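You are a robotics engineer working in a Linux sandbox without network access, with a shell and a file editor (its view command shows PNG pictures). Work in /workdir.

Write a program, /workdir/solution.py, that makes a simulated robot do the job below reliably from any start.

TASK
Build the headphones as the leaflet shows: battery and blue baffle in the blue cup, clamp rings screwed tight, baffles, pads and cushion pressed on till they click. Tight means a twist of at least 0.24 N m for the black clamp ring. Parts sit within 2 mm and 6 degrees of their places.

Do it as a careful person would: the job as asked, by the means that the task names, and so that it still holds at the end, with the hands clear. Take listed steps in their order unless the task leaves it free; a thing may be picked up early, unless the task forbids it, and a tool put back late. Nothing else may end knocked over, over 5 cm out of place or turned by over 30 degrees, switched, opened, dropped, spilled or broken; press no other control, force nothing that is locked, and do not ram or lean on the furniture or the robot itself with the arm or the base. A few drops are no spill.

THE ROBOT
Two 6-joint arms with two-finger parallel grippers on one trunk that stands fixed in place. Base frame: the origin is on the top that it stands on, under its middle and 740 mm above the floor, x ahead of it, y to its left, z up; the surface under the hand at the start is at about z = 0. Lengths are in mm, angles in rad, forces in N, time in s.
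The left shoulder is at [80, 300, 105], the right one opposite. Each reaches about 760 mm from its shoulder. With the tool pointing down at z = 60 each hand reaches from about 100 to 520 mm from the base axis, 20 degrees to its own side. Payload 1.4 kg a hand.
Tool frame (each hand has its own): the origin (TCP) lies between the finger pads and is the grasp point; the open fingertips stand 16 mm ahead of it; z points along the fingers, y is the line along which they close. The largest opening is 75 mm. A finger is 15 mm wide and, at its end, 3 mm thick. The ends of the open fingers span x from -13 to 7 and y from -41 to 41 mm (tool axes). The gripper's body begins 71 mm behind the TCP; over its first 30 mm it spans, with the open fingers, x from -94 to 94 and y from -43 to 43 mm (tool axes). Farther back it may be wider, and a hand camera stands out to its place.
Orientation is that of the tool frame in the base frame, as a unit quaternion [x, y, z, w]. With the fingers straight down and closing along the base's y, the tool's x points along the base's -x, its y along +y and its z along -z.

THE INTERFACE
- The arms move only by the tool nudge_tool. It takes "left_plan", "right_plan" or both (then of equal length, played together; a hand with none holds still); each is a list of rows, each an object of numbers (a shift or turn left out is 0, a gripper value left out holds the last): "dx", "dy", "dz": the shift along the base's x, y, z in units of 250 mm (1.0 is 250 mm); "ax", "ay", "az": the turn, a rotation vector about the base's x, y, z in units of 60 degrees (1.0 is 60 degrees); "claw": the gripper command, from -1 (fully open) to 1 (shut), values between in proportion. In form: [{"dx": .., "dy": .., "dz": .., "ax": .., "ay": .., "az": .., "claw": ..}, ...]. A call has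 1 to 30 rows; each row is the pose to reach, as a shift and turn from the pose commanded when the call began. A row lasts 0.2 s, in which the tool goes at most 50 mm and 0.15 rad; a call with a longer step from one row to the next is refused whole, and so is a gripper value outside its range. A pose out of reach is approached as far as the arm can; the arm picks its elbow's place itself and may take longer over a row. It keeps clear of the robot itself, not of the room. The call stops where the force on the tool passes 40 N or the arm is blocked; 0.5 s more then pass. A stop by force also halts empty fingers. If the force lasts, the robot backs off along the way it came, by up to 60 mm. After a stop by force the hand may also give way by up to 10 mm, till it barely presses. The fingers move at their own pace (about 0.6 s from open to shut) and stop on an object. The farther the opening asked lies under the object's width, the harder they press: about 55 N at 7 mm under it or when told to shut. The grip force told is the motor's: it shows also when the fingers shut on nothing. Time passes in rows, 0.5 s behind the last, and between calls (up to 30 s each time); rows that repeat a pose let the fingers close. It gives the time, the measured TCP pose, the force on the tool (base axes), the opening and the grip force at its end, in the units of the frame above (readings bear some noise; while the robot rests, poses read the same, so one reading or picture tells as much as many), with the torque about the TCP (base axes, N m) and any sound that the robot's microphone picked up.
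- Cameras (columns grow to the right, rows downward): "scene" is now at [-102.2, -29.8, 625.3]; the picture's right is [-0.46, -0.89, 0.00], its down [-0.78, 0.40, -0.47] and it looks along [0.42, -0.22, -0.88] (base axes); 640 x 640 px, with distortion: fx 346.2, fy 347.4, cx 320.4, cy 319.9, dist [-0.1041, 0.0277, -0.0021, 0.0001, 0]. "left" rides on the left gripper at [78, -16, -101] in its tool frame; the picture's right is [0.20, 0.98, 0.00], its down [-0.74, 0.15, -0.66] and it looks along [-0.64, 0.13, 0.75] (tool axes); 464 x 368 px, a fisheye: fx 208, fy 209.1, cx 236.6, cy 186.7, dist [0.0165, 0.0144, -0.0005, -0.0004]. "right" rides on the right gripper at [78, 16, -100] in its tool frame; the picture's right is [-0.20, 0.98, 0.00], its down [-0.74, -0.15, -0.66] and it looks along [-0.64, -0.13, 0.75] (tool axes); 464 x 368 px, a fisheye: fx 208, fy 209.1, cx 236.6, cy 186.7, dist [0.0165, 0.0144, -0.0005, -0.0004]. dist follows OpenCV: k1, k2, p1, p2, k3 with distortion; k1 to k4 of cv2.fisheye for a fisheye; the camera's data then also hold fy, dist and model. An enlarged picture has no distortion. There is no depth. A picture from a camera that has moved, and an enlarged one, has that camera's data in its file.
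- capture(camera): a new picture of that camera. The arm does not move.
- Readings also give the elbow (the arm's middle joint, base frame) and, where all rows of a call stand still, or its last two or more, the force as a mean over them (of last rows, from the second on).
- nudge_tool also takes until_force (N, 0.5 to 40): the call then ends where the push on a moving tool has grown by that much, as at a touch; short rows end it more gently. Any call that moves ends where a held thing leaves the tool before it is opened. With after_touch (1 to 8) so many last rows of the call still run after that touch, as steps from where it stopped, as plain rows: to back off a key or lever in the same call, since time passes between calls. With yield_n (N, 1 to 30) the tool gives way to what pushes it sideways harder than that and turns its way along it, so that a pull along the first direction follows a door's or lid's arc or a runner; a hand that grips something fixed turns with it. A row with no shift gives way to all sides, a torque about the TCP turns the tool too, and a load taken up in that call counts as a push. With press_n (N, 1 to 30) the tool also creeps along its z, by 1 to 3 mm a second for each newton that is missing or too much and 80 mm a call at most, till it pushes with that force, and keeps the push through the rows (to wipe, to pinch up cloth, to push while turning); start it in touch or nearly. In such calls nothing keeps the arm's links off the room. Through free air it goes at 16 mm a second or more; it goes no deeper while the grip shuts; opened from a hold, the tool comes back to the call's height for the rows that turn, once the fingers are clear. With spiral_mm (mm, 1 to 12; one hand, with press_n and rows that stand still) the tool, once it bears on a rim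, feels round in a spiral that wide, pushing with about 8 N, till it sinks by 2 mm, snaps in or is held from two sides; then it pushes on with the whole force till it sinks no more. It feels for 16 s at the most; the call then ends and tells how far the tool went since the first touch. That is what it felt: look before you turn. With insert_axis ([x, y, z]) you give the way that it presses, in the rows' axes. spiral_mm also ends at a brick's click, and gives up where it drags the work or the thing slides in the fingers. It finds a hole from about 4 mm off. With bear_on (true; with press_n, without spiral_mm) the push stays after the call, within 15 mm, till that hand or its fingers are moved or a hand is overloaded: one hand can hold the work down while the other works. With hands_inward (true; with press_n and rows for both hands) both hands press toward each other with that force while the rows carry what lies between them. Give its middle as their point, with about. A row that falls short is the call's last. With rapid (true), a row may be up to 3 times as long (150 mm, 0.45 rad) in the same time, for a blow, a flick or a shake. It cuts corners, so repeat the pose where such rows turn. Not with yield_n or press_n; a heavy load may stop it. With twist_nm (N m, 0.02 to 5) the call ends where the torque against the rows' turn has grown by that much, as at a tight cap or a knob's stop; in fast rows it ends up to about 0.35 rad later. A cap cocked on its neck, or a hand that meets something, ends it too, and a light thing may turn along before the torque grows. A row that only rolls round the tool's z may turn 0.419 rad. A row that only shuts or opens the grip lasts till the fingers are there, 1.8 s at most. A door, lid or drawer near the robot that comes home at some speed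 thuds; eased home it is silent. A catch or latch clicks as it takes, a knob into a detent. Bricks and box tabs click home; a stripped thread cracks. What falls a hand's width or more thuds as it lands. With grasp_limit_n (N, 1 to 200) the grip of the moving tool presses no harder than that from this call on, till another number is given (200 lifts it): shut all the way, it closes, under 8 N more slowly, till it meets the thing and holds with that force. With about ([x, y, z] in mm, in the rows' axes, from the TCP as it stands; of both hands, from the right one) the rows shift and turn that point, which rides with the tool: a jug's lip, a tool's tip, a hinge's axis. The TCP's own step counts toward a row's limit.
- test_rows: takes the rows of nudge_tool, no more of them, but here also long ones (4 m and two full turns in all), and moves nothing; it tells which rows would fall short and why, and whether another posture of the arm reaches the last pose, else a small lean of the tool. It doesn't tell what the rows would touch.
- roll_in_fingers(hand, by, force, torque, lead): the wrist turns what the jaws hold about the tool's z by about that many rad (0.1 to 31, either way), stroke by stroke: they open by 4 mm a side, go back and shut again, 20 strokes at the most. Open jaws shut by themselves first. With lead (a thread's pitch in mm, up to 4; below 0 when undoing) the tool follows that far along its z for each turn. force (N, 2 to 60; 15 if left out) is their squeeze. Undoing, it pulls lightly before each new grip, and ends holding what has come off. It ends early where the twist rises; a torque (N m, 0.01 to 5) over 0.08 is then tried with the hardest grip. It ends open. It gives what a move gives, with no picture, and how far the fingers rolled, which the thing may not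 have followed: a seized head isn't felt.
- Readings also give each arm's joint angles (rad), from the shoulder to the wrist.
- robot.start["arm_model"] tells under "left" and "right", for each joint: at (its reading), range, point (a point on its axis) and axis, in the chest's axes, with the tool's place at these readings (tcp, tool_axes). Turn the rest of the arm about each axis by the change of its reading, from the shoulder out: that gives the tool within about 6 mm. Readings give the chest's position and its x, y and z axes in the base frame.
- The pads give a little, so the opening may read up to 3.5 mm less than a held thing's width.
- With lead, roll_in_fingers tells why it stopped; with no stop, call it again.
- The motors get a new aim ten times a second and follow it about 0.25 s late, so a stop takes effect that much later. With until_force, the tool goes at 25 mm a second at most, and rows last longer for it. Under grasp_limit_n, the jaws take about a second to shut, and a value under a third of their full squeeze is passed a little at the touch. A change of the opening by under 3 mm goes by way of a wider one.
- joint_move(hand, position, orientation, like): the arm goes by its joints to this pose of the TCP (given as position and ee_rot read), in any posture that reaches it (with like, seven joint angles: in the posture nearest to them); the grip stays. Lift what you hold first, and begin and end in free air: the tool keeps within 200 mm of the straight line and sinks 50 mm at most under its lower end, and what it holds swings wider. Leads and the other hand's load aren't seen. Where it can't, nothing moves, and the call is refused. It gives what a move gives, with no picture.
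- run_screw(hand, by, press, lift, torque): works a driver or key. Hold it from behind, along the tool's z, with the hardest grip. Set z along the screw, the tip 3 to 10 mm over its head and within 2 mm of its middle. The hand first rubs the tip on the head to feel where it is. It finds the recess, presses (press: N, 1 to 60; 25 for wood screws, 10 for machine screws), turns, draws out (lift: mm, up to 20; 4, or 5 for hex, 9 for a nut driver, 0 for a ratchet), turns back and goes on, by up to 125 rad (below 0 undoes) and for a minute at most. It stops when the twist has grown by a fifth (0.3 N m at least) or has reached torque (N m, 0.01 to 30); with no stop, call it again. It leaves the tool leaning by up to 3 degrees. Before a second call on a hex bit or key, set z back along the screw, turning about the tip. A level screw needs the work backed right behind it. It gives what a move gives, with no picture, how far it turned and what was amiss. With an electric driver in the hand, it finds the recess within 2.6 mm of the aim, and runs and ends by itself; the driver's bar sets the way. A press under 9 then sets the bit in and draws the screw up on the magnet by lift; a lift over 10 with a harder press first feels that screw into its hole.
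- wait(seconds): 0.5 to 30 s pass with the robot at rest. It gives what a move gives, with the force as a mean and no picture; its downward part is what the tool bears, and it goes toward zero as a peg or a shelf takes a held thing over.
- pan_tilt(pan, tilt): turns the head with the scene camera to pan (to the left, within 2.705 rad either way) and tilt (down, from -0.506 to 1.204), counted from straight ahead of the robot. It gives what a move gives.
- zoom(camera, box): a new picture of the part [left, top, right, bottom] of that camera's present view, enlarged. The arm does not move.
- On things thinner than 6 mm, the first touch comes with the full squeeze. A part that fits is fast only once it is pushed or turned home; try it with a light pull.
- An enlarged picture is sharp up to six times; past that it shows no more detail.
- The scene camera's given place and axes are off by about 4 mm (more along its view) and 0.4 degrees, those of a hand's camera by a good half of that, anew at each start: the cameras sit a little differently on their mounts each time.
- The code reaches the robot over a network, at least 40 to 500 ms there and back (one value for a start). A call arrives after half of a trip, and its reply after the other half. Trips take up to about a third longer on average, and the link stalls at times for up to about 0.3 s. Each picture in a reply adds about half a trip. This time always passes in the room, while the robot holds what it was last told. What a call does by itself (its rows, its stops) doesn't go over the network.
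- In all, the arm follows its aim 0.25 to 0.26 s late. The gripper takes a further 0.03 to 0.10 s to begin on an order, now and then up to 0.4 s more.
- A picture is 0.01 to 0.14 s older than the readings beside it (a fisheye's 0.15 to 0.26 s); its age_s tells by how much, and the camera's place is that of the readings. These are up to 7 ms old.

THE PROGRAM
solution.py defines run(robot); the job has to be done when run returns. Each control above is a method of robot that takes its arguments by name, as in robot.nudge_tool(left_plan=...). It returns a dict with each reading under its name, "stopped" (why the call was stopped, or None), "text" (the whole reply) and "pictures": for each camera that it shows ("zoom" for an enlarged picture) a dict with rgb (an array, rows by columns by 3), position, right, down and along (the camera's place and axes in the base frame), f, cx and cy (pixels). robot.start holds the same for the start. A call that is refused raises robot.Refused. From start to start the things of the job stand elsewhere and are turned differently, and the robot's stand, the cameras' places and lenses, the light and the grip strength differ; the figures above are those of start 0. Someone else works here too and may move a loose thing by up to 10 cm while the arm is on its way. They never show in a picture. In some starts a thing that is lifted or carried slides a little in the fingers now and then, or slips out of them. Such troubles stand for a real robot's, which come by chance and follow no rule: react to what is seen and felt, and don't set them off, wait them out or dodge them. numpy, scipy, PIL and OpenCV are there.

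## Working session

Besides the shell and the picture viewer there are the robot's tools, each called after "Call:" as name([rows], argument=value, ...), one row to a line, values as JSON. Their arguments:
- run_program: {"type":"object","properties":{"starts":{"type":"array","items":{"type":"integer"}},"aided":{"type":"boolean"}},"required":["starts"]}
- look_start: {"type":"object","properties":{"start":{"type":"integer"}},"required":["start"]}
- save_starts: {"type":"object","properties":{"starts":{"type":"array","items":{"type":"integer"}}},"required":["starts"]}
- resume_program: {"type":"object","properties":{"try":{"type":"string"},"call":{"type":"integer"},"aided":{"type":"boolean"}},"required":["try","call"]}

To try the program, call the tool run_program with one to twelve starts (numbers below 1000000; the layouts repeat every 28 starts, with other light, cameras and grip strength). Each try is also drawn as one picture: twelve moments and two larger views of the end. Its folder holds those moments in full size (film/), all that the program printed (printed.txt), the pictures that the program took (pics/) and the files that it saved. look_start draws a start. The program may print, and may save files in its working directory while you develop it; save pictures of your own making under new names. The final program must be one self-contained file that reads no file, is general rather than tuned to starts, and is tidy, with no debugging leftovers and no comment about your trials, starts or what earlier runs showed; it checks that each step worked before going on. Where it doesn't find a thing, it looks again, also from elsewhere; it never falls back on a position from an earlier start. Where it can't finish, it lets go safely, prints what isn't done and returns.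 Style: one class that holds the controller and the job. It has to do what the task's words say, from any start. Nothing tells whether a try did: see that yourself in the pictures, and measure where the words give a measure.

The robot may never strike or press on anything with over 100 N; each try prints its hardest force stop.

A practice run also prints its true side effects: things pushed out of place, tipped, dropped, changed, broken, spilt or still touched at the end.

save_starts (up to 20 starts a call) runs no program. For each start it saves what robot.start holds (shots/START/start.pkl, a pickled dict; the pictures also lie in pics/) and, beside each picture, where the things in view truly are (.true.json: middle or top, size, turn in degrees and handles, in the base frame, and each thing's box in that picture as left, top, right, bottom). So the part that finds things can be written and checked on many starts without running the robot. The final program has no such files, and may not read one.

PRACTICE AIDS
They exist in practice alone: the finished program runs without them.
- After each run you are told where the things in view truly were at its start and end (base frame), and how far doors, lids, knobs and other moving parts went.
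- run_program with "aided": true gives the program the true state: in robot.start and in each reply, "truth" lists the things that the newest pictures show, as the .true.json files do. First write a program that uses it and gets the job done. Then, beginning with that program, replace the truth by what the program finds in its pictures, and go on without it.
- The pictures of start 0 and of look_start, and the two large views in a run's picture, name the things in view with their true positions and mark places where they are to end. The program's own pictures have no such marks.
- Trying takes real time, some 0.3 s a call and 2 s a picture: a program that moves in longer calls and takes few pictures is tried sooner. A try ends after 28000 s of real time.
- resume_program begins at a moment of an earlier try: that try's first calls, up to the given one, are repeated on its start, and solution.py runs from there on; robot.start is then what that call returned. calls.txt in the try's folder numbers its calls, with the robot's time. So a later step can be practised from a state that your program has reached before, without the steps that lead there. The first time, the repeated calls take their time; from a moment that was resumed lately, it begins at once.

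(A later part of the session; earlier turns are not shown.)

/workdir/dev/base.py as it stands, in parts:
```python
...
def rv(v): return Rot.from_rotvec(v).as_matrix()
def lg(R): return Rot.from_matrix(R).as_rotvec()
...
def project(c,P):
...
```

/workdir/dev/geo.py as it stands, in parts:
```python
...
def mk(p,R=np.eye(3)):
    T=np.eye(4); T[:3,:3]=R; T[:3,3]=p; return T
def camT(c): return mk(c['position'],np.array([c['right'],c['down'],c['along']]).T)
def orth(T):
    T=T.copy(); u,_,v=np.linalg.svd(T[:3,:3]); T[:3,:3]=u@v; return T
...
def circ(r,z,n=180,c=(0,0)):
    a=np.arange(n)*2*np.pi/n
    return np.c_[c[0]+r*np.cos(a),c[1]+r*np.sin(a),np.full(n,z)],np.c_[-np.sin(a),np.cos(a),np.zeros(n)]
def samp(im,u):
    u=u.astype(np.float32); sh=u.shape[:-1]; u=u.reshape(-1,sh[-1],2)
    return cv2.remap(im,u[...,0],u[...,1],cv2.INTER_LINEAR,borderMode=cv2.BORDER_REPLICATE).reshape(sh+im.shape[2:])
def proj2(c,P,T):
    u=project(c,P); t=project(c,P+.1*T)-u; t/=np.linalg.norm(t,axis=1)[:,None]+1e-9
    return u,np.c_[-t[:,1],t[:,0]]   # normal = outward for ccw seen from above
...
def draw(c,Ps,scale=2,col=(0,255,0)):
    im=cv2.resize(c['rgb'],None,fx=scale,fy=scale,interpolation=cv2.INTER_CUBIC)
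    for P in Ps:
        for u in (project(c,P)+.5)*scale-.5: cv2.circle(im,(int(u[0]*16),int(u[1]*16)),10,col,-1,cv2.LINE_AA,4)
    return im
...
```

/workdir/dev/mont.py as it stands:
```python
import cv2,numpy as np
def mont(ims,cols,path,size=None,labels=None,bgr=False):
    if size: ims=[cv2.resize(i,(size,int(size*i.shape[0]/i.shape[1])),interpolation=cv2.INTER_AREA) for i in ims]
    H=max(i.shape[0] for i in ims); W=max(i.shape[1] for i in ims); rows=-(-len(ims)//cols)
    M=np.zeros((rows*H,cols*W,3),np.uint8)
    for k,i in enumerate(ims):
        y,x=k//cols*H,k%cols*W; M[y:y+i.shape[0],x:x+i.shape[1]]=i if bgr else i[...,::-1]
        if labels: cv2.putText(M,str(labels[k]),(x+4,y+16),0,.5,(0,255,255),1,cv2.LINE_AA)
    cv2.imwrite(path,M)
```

View /workdir/pics/a.png

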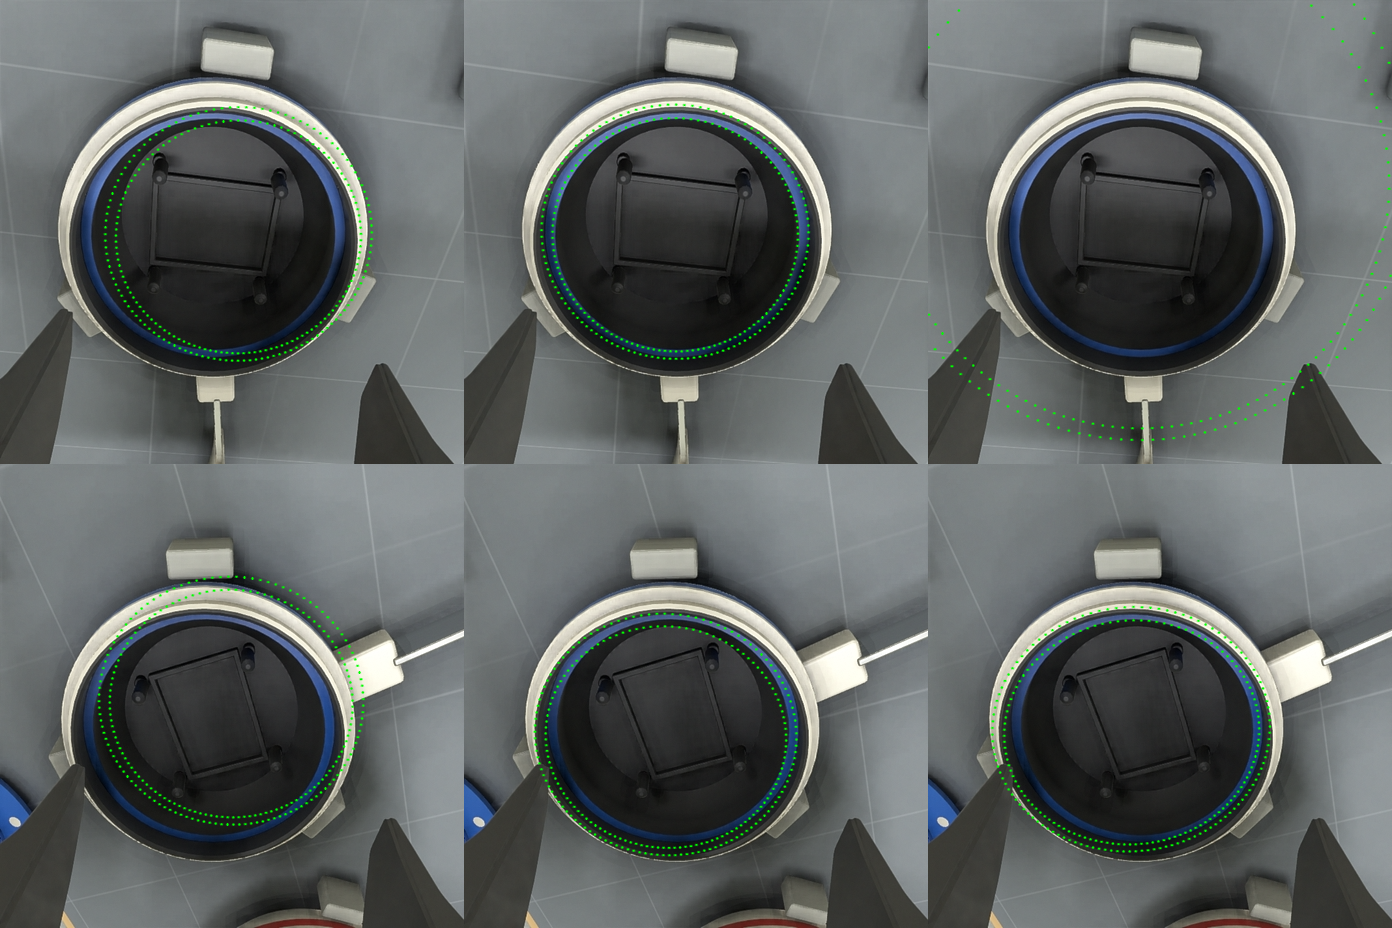

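```bash
cd /workdir; cat >> dev/geo.py <<'E'

# ---- general model fit
def ring(r,z,w=None,n=90,c=(0,0)):
    P,T=circ(r,z,n,c); return np.c_[P,T,np.tile([0,0,0] if w is None else w,(n,1))]
def seg(a,b,w=None,n=12):
    a,b=np.array(a,float),np.array(b,float); t=(np.arange(n)[:,None]+.5)/n
    return np.c_[a+t*(b-a),np.tile((b-a)/np.linalg.norm(b-a),(n,1)),np.tile([0,0,0] if w is None else w,(n,1))]
def tf(T,P): return P@T[:3,:3].T+T[:3,3]
def hidden(P,eye,solids,m=.25):
    out=np.zeros(len(P),bool); d=eye-P
    for ri,ro,z0,z1 in solids:
        ta=(z0+m-P[:,2])/d[:,2]; tb=(z1-m-P[:,2])/d[:,2]; t0=np.maximum(np.minimum(ta,tb),0); t1=np.minimum(np.maximum(ta,tb),1)
        tc=np.clip(-(P[:,:2]*d[:,:2]).sum(1)/((d[:,:2]**2).sum(1)+1e-9),t0,t1)
        r=[np.linalg.norm(P[:,:2]+t[:,None]*d[:,:2],axis=1) for t in(t0,t1,tc)]
        out|=(t1>t0)&(r[2]<ro-m)&((np.maximum(r[0],r[1])>ri+m)|(ri==0))
    return out
def meas(c,E,T,W):
    im=c.setdefault('_f',cv2.GaussianBlur(c['rgb'].astype(np.float32),(0,0),.7))
    u,n=proj2(c,tf(T,E[:,:3]),E[:,3:6]@T[:3,:3].T); s=np.arange(-W-1,W+1.01,.5); pts=u[:,None]+s[None,:,None]*n[:,None]
    g=samp(im,pts+.5*n[:,None])-samp(im,pts-.5*n[:,None]); w=E[:,6:9]
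    g=np.where(w.any(1)[:,None],(g*w[:,None]).sum(2),np.linalg.norm(g,axis=2)*.58)
    pk=np.zeros_like(g); pk[:,1:-1]=g[:,1:-1]*((g[:,1:-1]>=g[:,:-2])&(g[:,1:-1]>=g[:,2:]))
    sc=np.sqrt(np.maximum(pk,0))*np.exp(-s**2/(2*W*W)); k=np.clip(sc.argmax(1),1,len(s)-2); i=np.arange(len(u))
    a,b,d=g[i,k-1],g[i,k],g[i,k+1]; ok=pk[i,k]>1.5
    off=s[k]+.5*np.clip(.5*(a-d)/np.minimum(a-2*b+d,-1e-6),-1,1)
    H,Wd=im.shape[:2]; ok&=(u[:,0]>3)&(u[:,0]<Wd-4)&(u[:,1]>3)&(u[:,1]<H-4)
    return u+off[:,None]*n,n,ok
def ostep(T,x): return T@mk(x[:3],rv(x[3:]))
def vis(c,E,T,solids): return ~hidden(E[:,:3],tf(np.linalg.inv(T),np.array(c['position'])),solids)
def fit(c,E,T,solids=(),sig=(20,20,20,.1,.1,1e-5),Ws=(8,5,3,2,1.5)):
    T0=T.copy(); x=np.zeros(6); sig=np.array(sig); h=np.array([.01]*3+[1e-4]*3)
    for W in Ws:
        T=ostep(T0,x); V=E[vis(c,E,T,solids)]; U,N,ok=meas(c,V,T,W); P,U,N=V[ok,:3],U[ok],N[ok]
        f=lambda x:((project(c,tf(ostep(T0,x),P))-U)*N).sum(1)
        r=f(x); J=np.stack([(f(x+np.eye(6)[k]*h[k])-r)/h[k] for k in range(6)],1)
        for s in(W,W/2,W/4,W/4):
            w=1/(1+(r/max(s,.4))**2)/max(s,1)**2
            dx=-np.linalg.solve(J.T@(J*w[:,None])+np.diag(1/sig**2),J.T@(w*r)+x/sig**2); x=x+dx; r=r+J@dx
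    return ostep(T0,x),(abs(r)<1).sum()/len(V),np.median(abs(r))
def search(c,E,T,solids=(),S=60,st=2):
    im=cv2.GaussianBlur(c['rgb'].astype(np.float32),(0,0),2.0); gx=cv2.Sobel(im,-1,1,0)/8; gy=cv2.Sobel(im,-1,0,1)/8
    g=np.arange(-S,S+1,st); sh=np.stack(np.meshgrid(g,g),-1).reshape(-1,2); V=E[vis(c,E,T,solids)]; V=V[::max(1,len(V)//120)]
    u,n=proj2(c,tf(T,V[:,:3]),V[:,3:6]@T[:3,:3].T); pts=sh[:,None]+u[None]
    v=samp(gx,pts)*n[None,:,:1]+samp(gy,pts)*n[None,:,1:]; w=V[:,6:9]
    v=np.where(w.any(1)[None],(v*w[None]).sum(2),np.linalg.norm(v,axis=2)*.58)
    d=sh[np.clip(v,-4,4).sum(1).argmax()]; C=orth(camT(c)); P=tf(T,V[:,:3].mean(0)); u=project(c,P)
    rot=lambda x:C@mk([0,0,0],rv([x[0],x[1],0]))@np.linalg.inv(C)
    r=least_squares(lambda x: project(c,tf(rot(x),P))-u-d,[0,0])
    return rot(r.x)@T
def bundle(C,model,g,free,its=6,sig=(20,20,20,.1,.1,1e-5),Ws=(4,3,2,2,1.5,1.5,1.5,1.5,1.5,1.5)):
    """C: pics with 'T'; model(c,g)->(E,solids)"""
    g=np.array(g,float); ng=len(free); h=np.array([.01]*3+[1e-4]*3); sig=np.array(sig)
    for it in range(its):
        n=ng+6*len(C); A=np.zeros((n,n)); B=np.zeros(n); res=[]
        for k,c in enumerate(C):
            E,S=model(c,g); T=c['T']; v=np.nonzero(vis(c,E,T,S))[0]; U,N,ok=meas(c,E[v],T,Ws[it]); v=v[ok]; U,N=U[ok],N[ok]
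            f=lambda x,gg:((project(c,tf(ostep(T,x),(E if gg is None else model(c,gg)[0])[v,:3]))-U)*N).sum(1)
            r=f(np.zeros(6),None); J=np.stack([(f(np.zeros(6),g+np.eye(len(g))[j]*.01)-r)/.01 for j in free]+[(f(np.eye(6)[j]*h[j],None)-r)/h[j] for j in range(6)],1)
            w=1/(1+(r/max(Ws[it]/3,.5))**2); I=np.r_[:ng,ng+6*k:ng+6*k+6]
            A[np.ix_(I,I)]+=J.T@(J*w[:,None]); B[I]+=J.T@(w*r); res.append(r)
        A+=np.diag(np.r_[np.ones(ng),np.tile(1/sig**2,len(C))]); x=-np.linalg.solve(A,B); g[list(free)]+=x[:ng]
        for k,c in enumerate(C): c['T']=ostep(c['T'],x[ng+6*k:ng+6*k+6])
    print('g',g,'med',np.median(abs(np.concatenate(res))).round(3)); return g
def drawm(c,E,T,solids=(),scale=1):
    return draw(c,[tf(T,E[vis(c,E,T,solids),:3])],scale)
def sweep2(C,rs,zs,solids=(),thr=.3):
    a=np.arange(120)*2*np.pi/120; out=np.zeros((len(zs),len(rs)))
    for c in C:
        im=cv2.GaussianBlur(c['rgb'].astype(np.float32),(0,0),.6); im=np.log(im+15)
        m=np.sqrt((cv2.Sobel(im,-1,1,0)**2+cv2.Sobel(im,-1,0,1)**2).sum(2)); m=np.tanh(m/1.5)
        for k,z in enumerate(zs):
            P=np.stack([rs[:,None]*np.cos(a),rs[:,None]*np.sin(a),np.full((len(rs),120),z)],-1)
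            out[k]+=samp(m,project(c,tf(c['T'],P))).mean(1)
    S=out/len(C)
    from scipy.ndimage import maximum_filter
    print('; '.join('r%.2f z%.1f (%.2f)'%(rs[j],zs[i],S[i,j]) for i,j in zip(*np.nonzero((S==maximum_filter(S,(21,11)))&(S>thr)))))
    return cv2.applyColorMap(np.uint8(255*S/S.max()),cv2.COLORMAP_TURBO)[...,::-1]
E
python3 - <<'E'
import sys; sys.path.insert(0,'dev')
from geo import *
C=[]
for run,y0,sg in(('005_start4',65,1),('005_start3',-135,-1)):
    for p in pickle.load(open(f'runs/{run}/data.pkl','rb'))['pics']:
        if p['tag'] in('cupz','cup2z'):
            s=sg if p['tag']=='cupz' else -sg
            p['T']=mk((288,y0+66*s,12)); p['s']=s; p['T0']=p['T']; C.append(p)
def model(c,g):
    w=np.array([-1,0,1.])*c['s']; W=np.ones(3)*.33
    return np.vstack([ring(g[0],g[1],w),ring(g[2],g[1],-w),ring(g[3],g[4],W),ring(g[5],g[6],-W)]),[(g[2],g[3]+1,g[1],g[4]),(g[0],g[5],0,g[1])]
g=np.array([37.3,23,40.5,42,31,46,26])
for c in C:
    E,S=model(c,g); c['T'],q,m=fit(c,E,search(c,E,c['T'],S),S); print(round(q,2),end=' ')
g=bundle(C,model,g,[0,1,2,3,6],10)
for c in C: c.pop('_f',0)
pickle.dump(C,open('dev/cups.pkl','wb'))
a=sweep2(C,np.arange(26,50,.05),np.arange(34,0,-.1))
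E,S=model(C[4],g)
mont([cv2.resize(a,None,fx=1.3,fy=2.6),drawm(C[4],E,C[4]['T'],S,2)],2,'pics/a.png')
E
```

```text
0.61 0.67 0.68 0.66 0.45 0.43 0.6 0.68 0.67 0.67 0.6 0.65 0.67 0.64 0.68 0.44 0.66 0.44 0.66 0.7 0.66 0.69 0.68 0.58 0.47 0.43 g [36.98 22.19 39.91 41.9  31.   46.   25.58] med 0.112
r33.15 z32.2 (0.41); r41.25 z31.8 (0.89); r39.45 z31.5 (0.63); r41.80 z30.9 (0.95); r40.20 z30.1 (0.81); r42.80 z29.3 (0.72); r40.80 z29.2 (0.72); r41.35 z28.4 (0.74); r42.40 z26.9 (0.65); r37.60 z26.1 (0.65); r42.95 z26.1 (0.59); r46.05 z25.4 (0.89); r39.85 z22.5 (0.86); r36.90 z22.2 (0.94); r38.45 z19.4 (0.65); r38.90 z18.7 (0.66); r40.00 z17.3 (0.66); r44.35 z14.7 (0.54); r45.10 z14.3 (0.58); r37.15 z13.1 (0.44); r43.85 z11.7 (0.57); r44.45 z11.0 (0.58); r38.75 z10.4 (0.43); r29.95 z3.2 (0.77); r33.20 z0.1 (0.31)
```

View /workdir/pics/a.png

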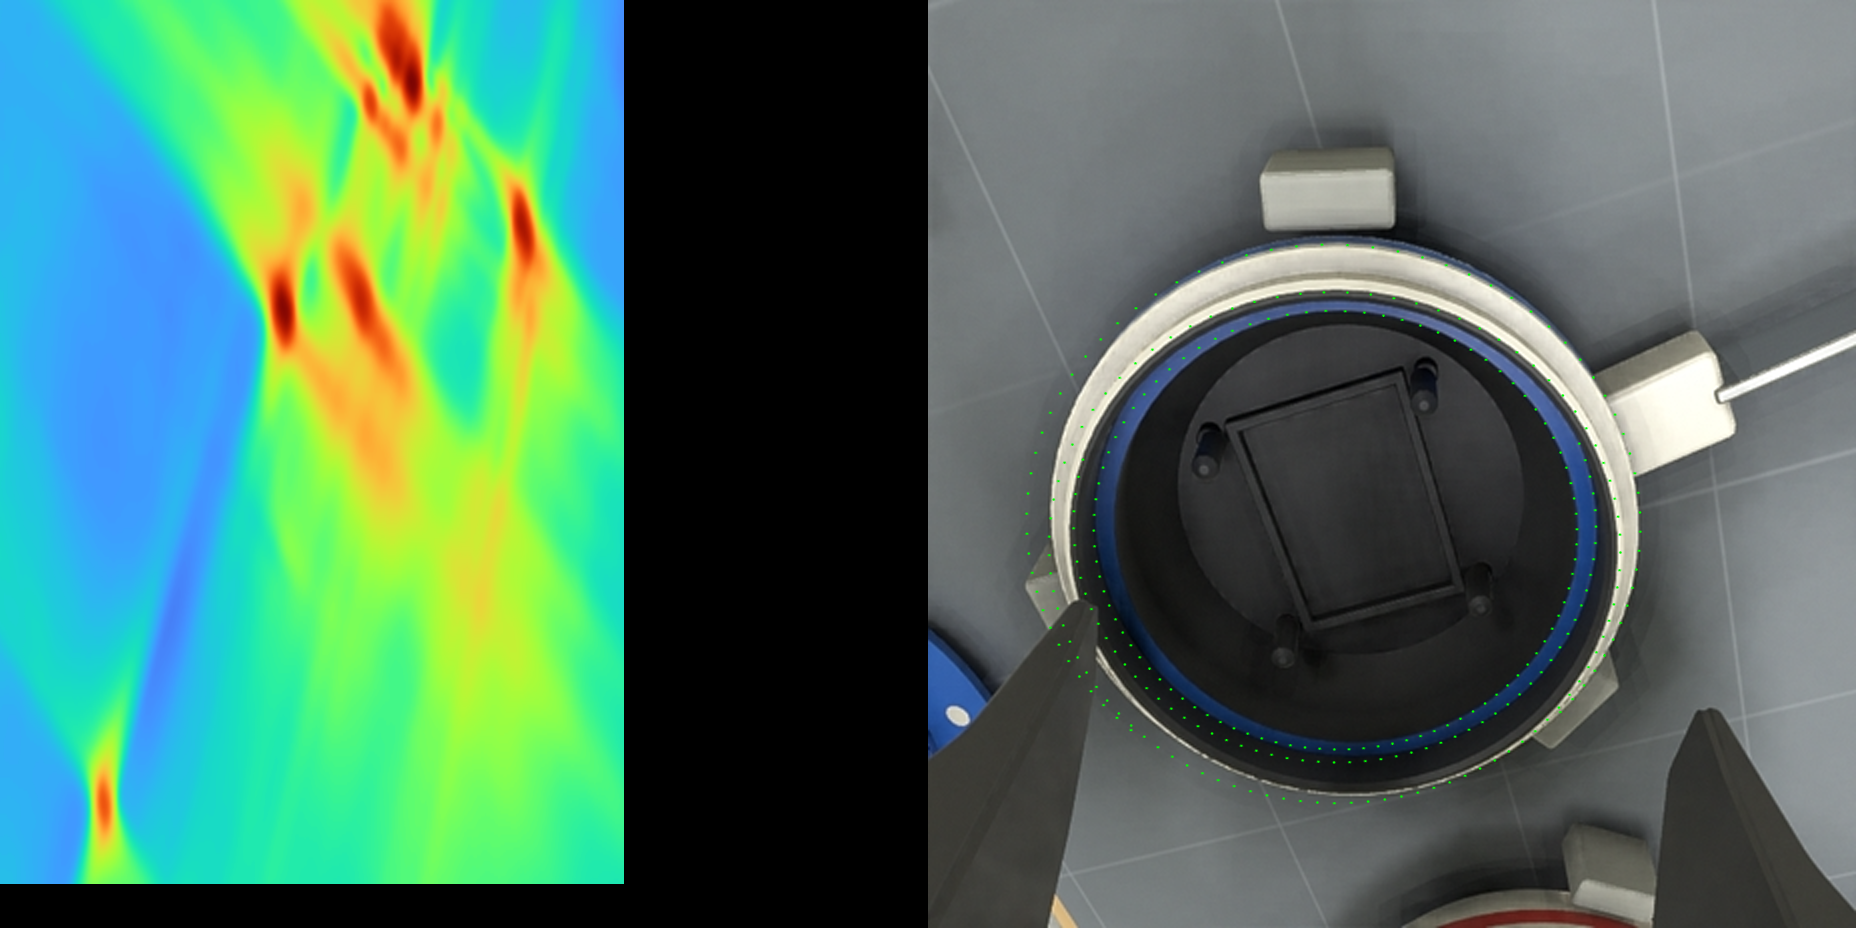

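```bash
cd /workdir; cat >> dev/geo.py <<'E'
def multifit(c,E,T,S=(),tilts=(0,.07),sig=(20,20,20,.1,.1,1e-5),SS=60):
    T=search(c,E,T,S,SS); best=None; m=E[:,:3].mean(0)
    for t in tilts:
        for a in (np.arange(6)*np.pi/3 if t else [0]):
            T1=T@mk(m,rv([t*np.cos(a),t*np.sin(a),0]))@mk(-m)
            o=fit(c,E,T1,S,sig)
            if best is None or o[1]>best[1]: best=o
    return fit(c,E,best[0],S,sig,(3,2,1.5))
def ortho(c,T,z,half=40,res=.1,ce=(0,0)):
    g=np.arange(half,-half,-res); X,Y=np.meshgrid(g+ce[0],g+ce[1],indexing='ij'); P=np.stack([X,Y,np.full_like(X,z)],-1)
    return samp(c['rgb'].astype(np.float32),project(c,tf(T,P)))
E
python3 - <<'E'
import sys; sys.path.insert(0,'dev')
from geo import *
C=pickle.load(open('dev/cups.pkl','rb'))
def model(c,g):
    w=np.array([-1,0,1.])*c['s']; W=np.ones(3)*.33
    return np.vstack([ring(g[0],g[1],w),ring(g[2],g[1],-w),ring(g[3],g[4],W),ring(g[5],g[6],-W),ring(g[7],g[8],-W)]),[(g[2],g[3]+1,g[1],g[4]-.5),(g[0],g[5],0,g[1])]
g=np.array([37,22.2,39.9,41.9,31,46,25.5,30,3.2])
for c in C:
    E,S=model(c,g); c['T'],q,m=multifit(c,E,c['T0'],S); print(round(q,2),end=' ')
g=bundle(C,model,g,[0,1,2,3,6,7,8],8)
for c in C:
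    E,S=model(c,g); c['T'],q,m=fit(c,E,c['T'],S,Ws=(2,1.5)); 
    # yaw from pocket gradient orientation
    o=ortho(c,c['T'],5,21,.2).mean(2); o=cv2.GaussianBlur(o,(0,0),1.2); gx,gy=cv2.Sobel(o,-1,1,0),cv2.Sobel(o,-1,0,1); z=(gx+1j*gy)
    best=[]
    for a in np.arange(-.15,.15,.002):
        oo=cv2.warpAffine(o,cv2.getRotationMatrix2D((104.5,104.5),np.degrees(a),1),(210,210))
        best.append((np.sum(np.diff(oo[55:155].mean(0)[3:-3])**2)+np.sum(np.diff(oo[:,30:180].mean(1)[15:-15])**2),a))
    a=max(best)[1]; c['T']=c['T']@mk([0,0,0],rv([0,0,-a]))
    h=c['cam']; r=c['read']; tool=mk(r[h+'_position'],Rot.from_quat(r[h+'_ee_rot']).as_matrix())
    true=c['T0']@np.linalg.inv(c['T'])@tool; c['true']=true; c['tool']=tool
    print(h,round(q,2),np.array(r[h+'_joint angles'])[[0,1,3,4,5,6]],'dp',true[:3,3]-tool[:3,3],'rot(base)',np.degrees(lg(true[:3,:3]@tool[:3,:3].T)),'rot(tool)',np.degrees(lg(tool[:3,:3].T@true[:3,:3])))
for c in C: c.pop('_f',0)
pickle.dump(C,open('dev/cups.pkl','wb'))
a=sweep2(C,np.arange(26,50,.05),np.arange(34,0,-.1),thr=.6)
ims=[np.uint8(np.clip(np.median([ortho(c,c['T'],z,30) for c in C],0)*3,0,255)) for z in(3,5,7,15,17,19)]
mont(ims,3,'pics/a.png',labels=(3,5,7,15,17,19))
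E
```

```text
0.99 0.95 0.9 0.9 0.93 0.95 0.96 0.87 0.95 0.97 0.95 0.93 0.91 0.98 0.97 0.92 0.93 0.97 0.98 0.99 0.91 0.95 0.98 0.98 0.95 0.96 g [36.97 22.19 39.9  41.9  31.   46.   25.63 29.96  3.14] med 0.097
left 0.99 [0.55 0.21 1.51 1.43 1.56 0.55] dp [-1.13  4.06 -0.63] rot(base) [ 2.63 -0.26 -4.01] rot(tool) [-2.65 -0.23  4.  ]
left 0.95 [0.55 0.2  1.71 1.23 1.56 0.55] dp [-0.66  4.23 -0.73] rot(base) [ 2.65 -0.27 -4.03] rot(tool) [-2.66 -0.23  4.03]
left 0.89 [0.63 0.21 1.69 1.23 1.57 0.04] dp [2.46 6.05 0.24] rot(base) [ 2.66 -0.57 -3.87] rot(tool) [-2.53  1.01  3.87]
left 0.9 [ 0.72  0.2   1.72  1.23  1.57 -0.58] dp [5.73 5.15 0.83] rot(base) [ 2.65 -0.81 -3.98] rot(tool) [-1.52  2.34  3.97]
left 0.92 [ 0.78  0.11  1.82  1.21  1.57 -1.22] dp [7.83 2.93 1.18] rot(base) [ 2.53 -1.03 -3.93] rot(tool) [0.1  2.74 3.92]
left 0.96 [ 0.79  0.06  1.77  1.33  1.57 -1.51] dp [7.89 1.5  0.98] rot(base) [ 2.45 -1.01 -3.96] rot(tool) [0.86 2.58 3.92]
left 0.96 [ 0.73  0.18  1.49  1.46  1.57 -0.58] dp [4.54 3.64 1.02] rot(base) [ 2.67 -0.85 -4.26] rot(tool) [-1.48  2.33  4.29]
left 0.87 [ 0.65 -0.02  1.94  0.99  1.75  0.62] dp [-1.41  4.18 -2.01] rot(base) [ 3.64 -0.36 -3.52] rot(tool) [-2.48 -0.36  4.41]
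left 0.95 [0.51 0.13 1.79 1.22 1.58 1.  ] dp [-2.84  2.04 -1.25] rot(base) [ 2.73 -0.21 -4.31] rot(tool) [-2.27 -1.47  4.33]
left 0.98 [0.48 0.07 1.86 1.21 1.57 1.48] dp [-3.14 -0.14 -2.33] rot(base) [ 2.59 -0.08 -4.34] rot(tool) [-1.34 -2.25  4.32]
left 0.95 [0.49 0.39 1.53 1.44 1.46 0.49] dp [0.71 4.28 0.02] rot(base) [ 1.8  -0.46 -4.32] rot(tool) [-2.78 -0.48  3.76]
left 0.91 [0.9  0.59 1.16 1.39 1.57 0.11] dp [ 4.63  5.86 -0.66] rot(base) [ 2.66 -1.22 -3.86] rot(tool) [-2.73  1.05  3.86]
left 0.91 [ 0.98  0.58  1.2   1.37  1.57 -0.61] dp [ 8.09  4.01 -0.49] rot(base) [ 2.63 -1.39 -3.9 ] rot(tool) [-1.36  2.67  3.88]
right 0.98 [0.34 0.06 1.68 1.4  1.57 0.34] dp [-1.18 -1.07  1.76] rot(base) [-1.03  1.1   0.74] rot(tool) [ 1.03  1.11 -0.74]
right 0.97 [0.35 0.06 1.85 1.21 1.57 0.34] dp [-0.93 -1.13  1.99] rot(base) [-1.04  1.16  0.64] rot(tool) [ 1.04  1.17 -0.64]
right 0.92 [ 0.43  0.08  1.84  1.21  1.57 -0.16] dp [-1.18 -2.83  2.01] rot(base) [-1.12  1.2   0.61] rot(tool) [ 0.26  1.62 -0.6 ]
right 0.92 [ 0.53  0.05  1.89  1.21  1.57 -0.76] dp [-0.62 -4.71  1.42] rot(base) [-1.38  1.34 -0.12] rot(tool) [-0.9   1.7   0.13]
right 0.96 [ 0.58 -0.05  1.99  1.21  1.57 -1.41] dp [ 1.07 -6.08  1.19] rot(base) [-1.55  1.29  0.56] rot(tool) [-1.82  0.89 -0.55]
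right 0.99 [ 0.58 -0.11  1.93  1.33  1.57 -1.71] dp [ 0.47 -5.38  0.59] rot(base) [-1.75  1.31  1.1 ] rot(tool) [-2.14  0.46 -1.08]
right 0.98 [ 0.54  0.03  1.67  1.44  1.57 -0.77] dp [-1.21 -3.46  1.73] rot(base) [-1.4   1.27  1.04] rot(tool) [-0.87  1.68 -1.04]
right 0.91 [ 0.43 -0.17  2.08  0.96  1.69  0.4 ] dp [-2.28 -0.93 -0.9 ] rot(base) [-1.41  1.2   0.85] rot(tool) [ 1.09  1.21 -1.22]
right 0.95 [0.29 0.03 1.91 1.2  1.57 0.78] dp [-0.64  0.14  1.27] rot(base) [-1.22  1.05  0.87] rot(tool) [ 1.56  0.35 -0.88]
right 0.98 [ 0.25 -0.03  1.96  1.2   1.57  1.24] dp [0.29 0.66 0.48] rot(base) [-1.26  1.09  1.03] rot(tool) [ 1.6  -0.45 -1.03]
right 0.98 [0.3  0.28 1.67 1.41 1.5  0.31] dp [ 1.04 -0.7   2.89] rot(base) [-0.88  0.9   0.72] rot(tool) [ 1.03  0.89 -0.49]
right 0.94 [ 0.79  0.37  1.49  1.29  1.56 -0.  ] dp [ 0.45 -5.15  0.93] rot(base) [-1.73  0.75  0.58] rot(tool) [ 0.68  1.76 -0.56]
right 0.95 [ 0.87  0.34  1.55  1.26  1.57 -0.72] dp [ 1.51 -7.12  0.56] rot(base) [-2.02  0.89  0.54] rot(tool) [-0.94  2.   -0.53]
r41.25 z31.8 (0.92); r39.30 z31.7 (0.64); r41.85 z30.9 (0.99); r40.20 z30.1 (0.83); r42.80 z29.3 (0.76); r41.35 z28.4 (0.76); r42.35 z26.9 (0.67); r37.55 z26.1 (0.68); r42.95 z26.1 (0.61); r46.05 z25.4 (0.92); r39.85 z22.5 (0.87); r36.90 z22.2 (0.96); r38.95 z18.7 (0.66); r40.10 z17.3 (0.66); r40.75 z16.3 (0.66); r30.00 z3.1 (0.81)
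```

View /workdir/pics/a.png

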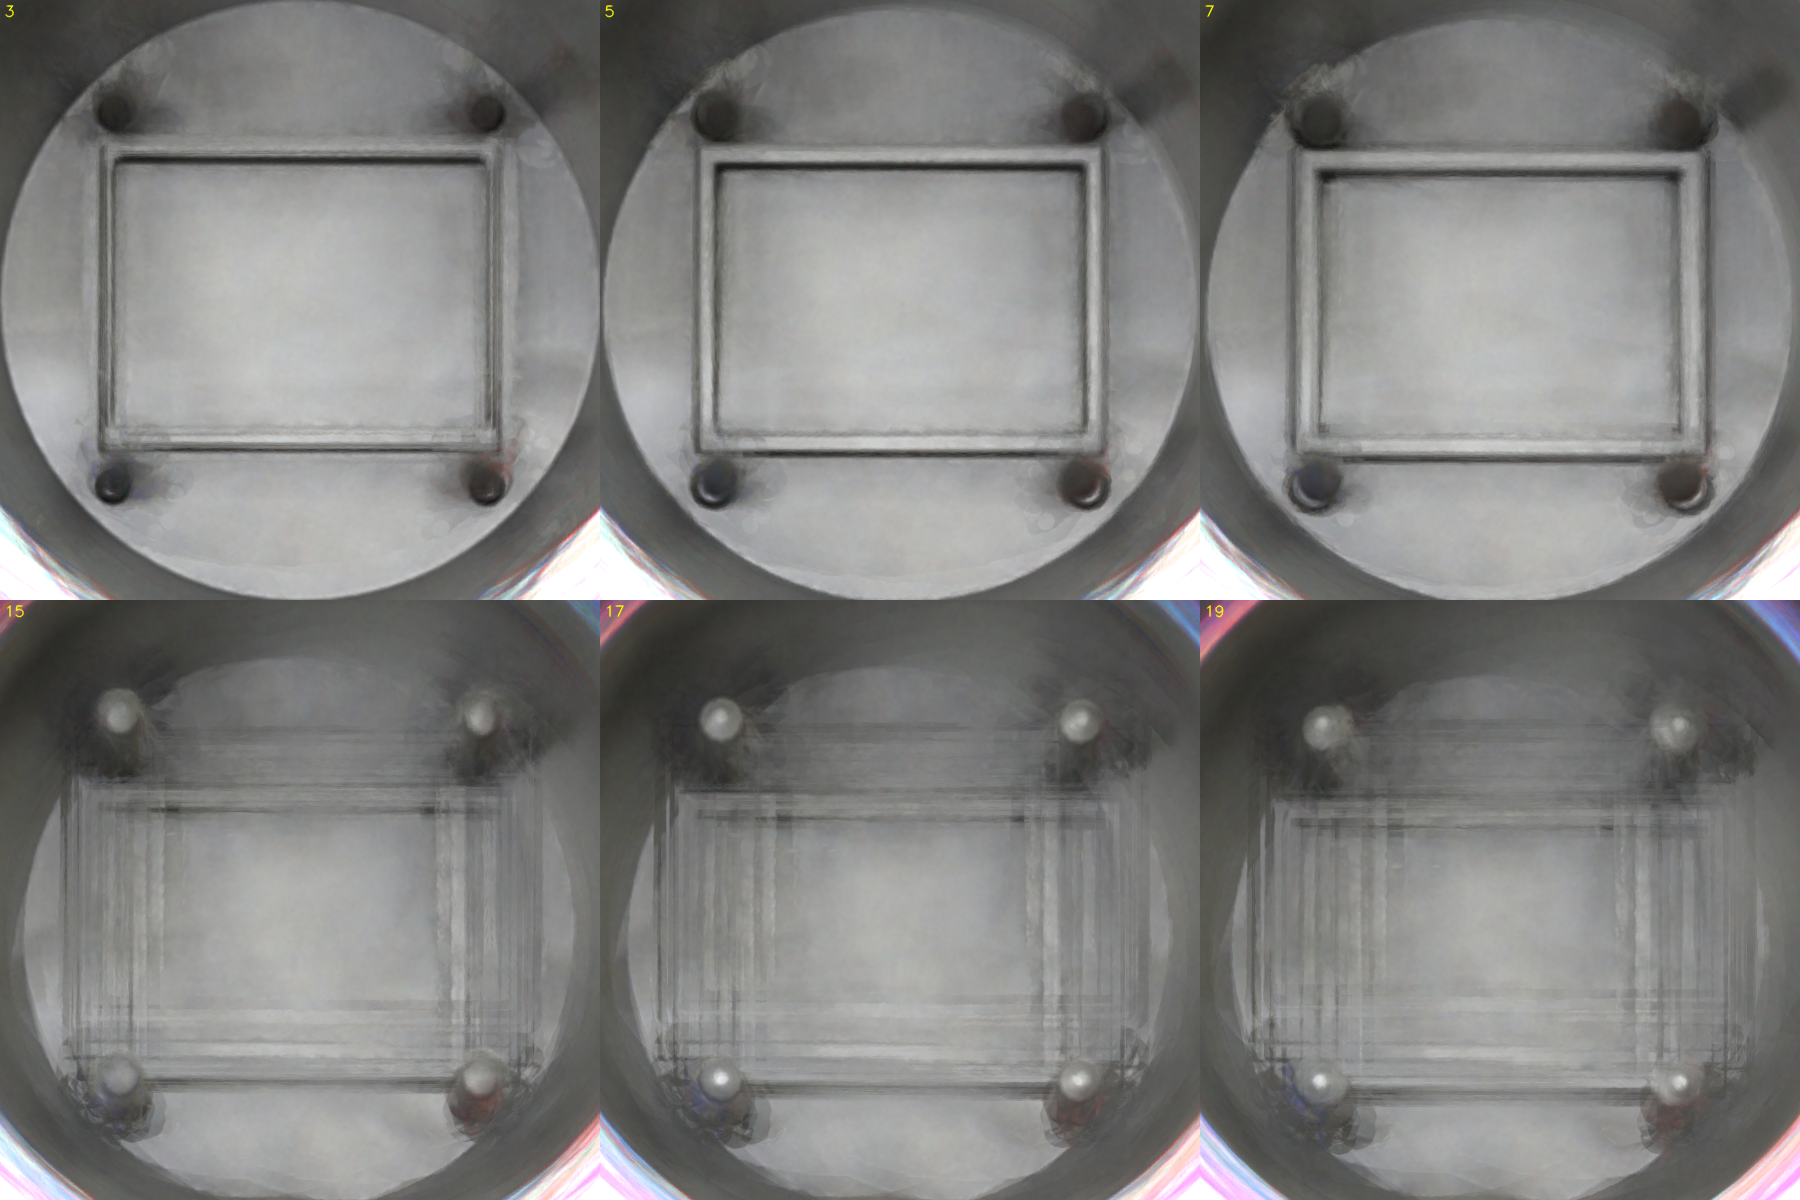

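```bash
cd /workdir
cat > dev/kin.py <<'E'
from geo import *
class Kin:
    def __init__(s,start,h):
        m=start['arm_model'][h]; I=[0,1,3,4,5,6]; s.at=np.array(m['at'])[I]; s.pt=np.array(m['point'])[I]+start['chest position']; s.ax=np.array(m['axis'])[I]; s.ax/=np.linalg.norm(s.ax,axis=1)[:,None]
        s.T0=orth(mk(np.array(m['tcp'])+start['chest position'],np.array(m['tool_axes']).T)); s.rng=np.array(m['range'])[I]
    def fk(s,q,jac=False):
        T=np.eye(4); P=[];A=[]
        for i in range(6):
            P.append(tf(T,s.pt[i])); A.append(T[:3,:3]@s.ax[i])
            R=rv(s.ax[i]*(q[i]-s.at[i])); T=T@mk(s.pt[i]-R@s.pt[i],R)
        T=T@s.T0
        if jac: return T,np.vstack([np.cross(A,T[:3,3]-P).T,np.array(A).T]),np.array(P),np.array(A)
        return T
    def ik(s,T,q):
        q=np.array(q,float)
        for _ in range(20):
            F,J,_,_=s.fk(q,True); e=np.r_[T[:3,3]-F[:3,3],lg(T[:3,:3]@F[:3,:3].T)]; q+=np.linalg.solve(J,e)
        return q
def rd(r,h): return mk(r[h+'_position'],Rot.from_quat(r[h+'_ee_rot']).as_matrix()),np.array(r[h+'_joint angles'])[[0,1,3,4,5,6]]
E
python3 - <<'E'
import sys; sys.path.insert(0,'dev')
from kin import *
C=pickle.load(open('dev/cups.pkl','rb'))
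for run,h in(('005_start4','left'),('005_start3','right')):
    d=pickle.load(open(f'runs/{run}/data.pkl','rb')); K=Kin(d['start'],h); V=[c for c in C if c['cam']==h]
    z=np.zeros(6); z[4]=np.pi/2; z[3]=np.pi/2; z[2]=np.pi/2; z[1]=0; F,J,P,A=K.fk(z,True); print(P,A,F,sep='\n')
    for c in V:
        T,q=rd(c['read'],h); c['q']=K.ik(T,q); c['q0']=q
    print('ik-q max',np.abs([c['q']-c['q0'] for c in V]).max(0)*1000)
    print('cam in tool',np.array([(np.linalg.inv(c['tool'])@orth(camT(c)))[:3,3] for c in V]).std(0))
    def f(x):
        R=[]
        for c in V:
            P=K.fk(c['q']+x[:6]/100)@mk(x[6:9],rv(x[9:12]/100)); t=c['true']
            R.append(np.r_[t[:3,3]+[x[12],x[13]+x[15]*c['s'],x[14]]-P[:3,3],lg(t[:3,:3]@P[:3,:3].T)*[200,200,50]])
        return np.r_[np.ravel(R),x[:6]/30,x[6:9]/20,x[9:12]/2,x[12:15]/[20,2,1],x[15]/10]
    r=least_squares(f,np.zeros(16)); print('offs deg',np.degrees(r.x[:6]/100),'mount',r.x[6:12],'cup',r.x[12:]); print(r.fun[:6*len(V)].reshape(-1,6))
    print('joint err (cmd-meas) mrad, motion')
    qp=None
    for l in d['log'][:42]:
        if l['name']=='nudge_tool':
            T,q=rd(l['r'],h); q=K.ik(T,q); qc=K.ik(mk(*l['cmd'][h]),q)
            if qp is not None and abs(q-qp).max()>.02: print(np.round(1000*(qc-q)),np.round(q-qp,2))
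            qp=q
E
```

```text
[[ 60.1  300.1   64.1 ]
 [ 80.1  300.06 105.  ]
 [ 80.14 300.08 369.03]
 [325.08 300.05 428.97]
 [364.6  300.06 354.96]
 [325.12 300.05 319.76]]
[[ 0.  0. -1.]
 [-0.  1.  0.]
 [-0.  1.  0.]
 [-0.  1.  0.]
 [ 1. -0. -0.]
 [ 0. -0.  1.]]
[[ -1.    -0.    -0.   281.09]
 [ -0.     1.     0.   300.04]
 [  0.     0.    -1.   188.68]
 [  0.     0.     0.     1.  ]]
ik-q max [1.35 1.72 2.35 2.19 1.46 2.16]
cam in tool [0.33 0.31 0.16]
offs deg [ 0.43  0.42  0.69 -0.09  2.46 -3.57] mount [ 3.3  -0.1  -4.55 -0.1   0.16  0.03] cup [-2.21  3.49  0.29  0.7 ]
[[-0.96  0.19  0.46 -0.17  0.07  0.03]
 [ 0.29 -0.14  0.38 -0.16  0.09  0.  ]
 [ 0.75  0.54  0.21 -0.16 -0.24  0.14]
 [ 0.44  0.19 -0.27  0.04 -0.05  0.06]
 [ 0.12  0.23 -0.37 -0.07 -0.07  0.1 ]
 [-0.64  0.46 -0.49 -0.07 -0.01  0.11]
 [-1.68 -0.53 -0.09 -0.01  0.   -0.21]
 [ 0.08 -0.15 -0.42  0.04  0.44 -0.19]
 [-0.52 -0.55  0.54  0.12 -0.33 -0.25]
 [-0.63 -0.61  0.04 -0.02 -0.07 -0.25]
 [ 1.17 -0.06  0.49 -0.06 -1.38  0.13]
 [ 0.82 -0.04  0.18  0.7  -0.02  0.15]
 [ 0.76 -0.4  -0.94  1.03  0.16  0.15]]
joint err (cmd-meas) mrad, motion
[ 4. -9.  5.  2.  8.  8.] [ 0.54 -0.24  0.32 -0.09 -0.    0.54]
[ 1. -3.  8. -3.  8.  5.] [ 0.   -0.01  0.19 -0.19  0.    0.  ]
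[  6.  11. -13.   2.   2.  -8.] [ 0.07  0.01 -0.01  0.    0.01 -0.51]
[ 3. -6.  1.  1.  0. -2.] [ 0.09 -0.01  0.02 -0.01  0.   -0.62]
[ 4. -5. -0.  3.  2. -2.] [ 0.06 -0.09  0.1  -0.02 -0.   -0.64]
[  6. -11.  -9.   2.   2.  -4.] [ 0.01 -0.05 -0.05  0.12 -0.   -0.29]
[ -5.  13. -15.   9.  -3.   5.] [-0.06  0.12 -0.28  0.13  0.    0.92]
[ -2. -11.   7.  -7.   1.   3.] [-0.07 -0.2   0.45 -0.47  0.18  1.21]
[-3.  7. -6.  1. -8.  8.] [-0.14  0.15 -0.15  0.23 -0.17  0.37]
[ -3. -15.  12.  -5.  -3.   3.] [-0.02 -0.06  0.07 -0.   -0.01  0.48]
[[  60.1  -300.     64.  ]
 [  80.13 -299.95  104.9 ]
 [  80.14 -300.    368.92]
 [ 325.09 -299.94  428.98]
 [ 364.57 -300.01  354.97]
 [ 325.09 -299.96  319.67]]
[[ 0.  0.  1.]
 [ 0.  1.  0.]
 [ 0.  1.  0.]
 [ 0.  1. -0.]
 [-1.  0. -0.]
 [-0.  0. -1.]]
[[  -1.     -0.     -0.    281.09]
 [  -0.      1.      0.   -300.01]
 [   0.      0.     -1.    188.63]
 [   0.      0.      0.      1.  ]]
ik-q max [1.95 2.23 2.71 2.3  1.3  1.72]
cam in tool [0.21 0.24 0.17]
offs deg [ 0.04  0.41  0.34  0.99  0.87 -0.64] mount [ 1.48  2.25 -3.94 -0.53 -0.31 -0.01] cup [-4.89 -0.81  0.34  0.66]
[[-0.57 -0.39  0.42  0.25 -0.25  0.03]
 [ 0.28 -0.22  0.75  0.23 -0.03 -0.05]
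 [ 0.35 -0.43  0.29  0.16 -0.16 -0.08]
 [ 0.32 -0.4  -0.44 -0.1   0.03 -0.72]
 [ 0.62 -0.44 -0.35  0.31 -0.17 -0.13]
 [-0.97  0.25 -0.67  0.   -0.07  0.34]
 [-0.99  0.55 -0.09 -0.01 -0.11  0.3 ]
 [-0.24  0.38 -0.31 -0.09  0.45  0.27]
 [-0.11  0.28  0.51 -0.24 -0.29  0.15]
 [-0.19  0.64  0.27  0.01 -0.13  0.28]
 [ 1.14 -0.11  0.26  0.02 -1.17 -0.08]
 [ 0.19  0.1  -0.17 -0.78  0.13 -0.11]
 [ 0.19 -0.   -0.8  -1.06  0.4  -0.14]]
joint err (cmd-meas) mrad, motion
[  7.  21. -29.   8.   4.   9.] [ 1.17 -0.02  0.04 -0.02 -0.01  1.17]
[ 4. 16. -3. -3.  5.  6.] [ 0.    0.01  0.17 -0.19 -0.    0.  ]
[ 6.  6. -8.  2.  2. -4.] [ 0.09  0.02 -0.   -0.    0.   -0.5 ]
[  8. -12.   8.  -1.   3.  -5.] [ 0.09 -0.03  0.04  0.   -0.   -0.61]
[  3. -13.   6.   0.   1.  -6.] [ 0.06 -0.1   0.1   0.    0.   -0.65]
[  3. -12.  -6.   4.   3.  -5.] [ 0.   -0.06 -0.06  0.12 -0.   -0.3 ]
[-4.  9. -8.  4.  0.  6.] [-0.05  0.14 -0.27  0.11  0.    0.94]
[ -4. -11.   4.   2.   3.   8.] [-0.11 -0.2   0.42 -0.48  0.12  1.17]
[ -2.   8. -14.  14.  -2.   7.] [-0.14  0.2  -0.17  0.24 -0.12  0.38]
[-7. -8.  4.  6. -1.  4.] [-0.04 -0.05  0.05  0.01 -0.    0.46]
```

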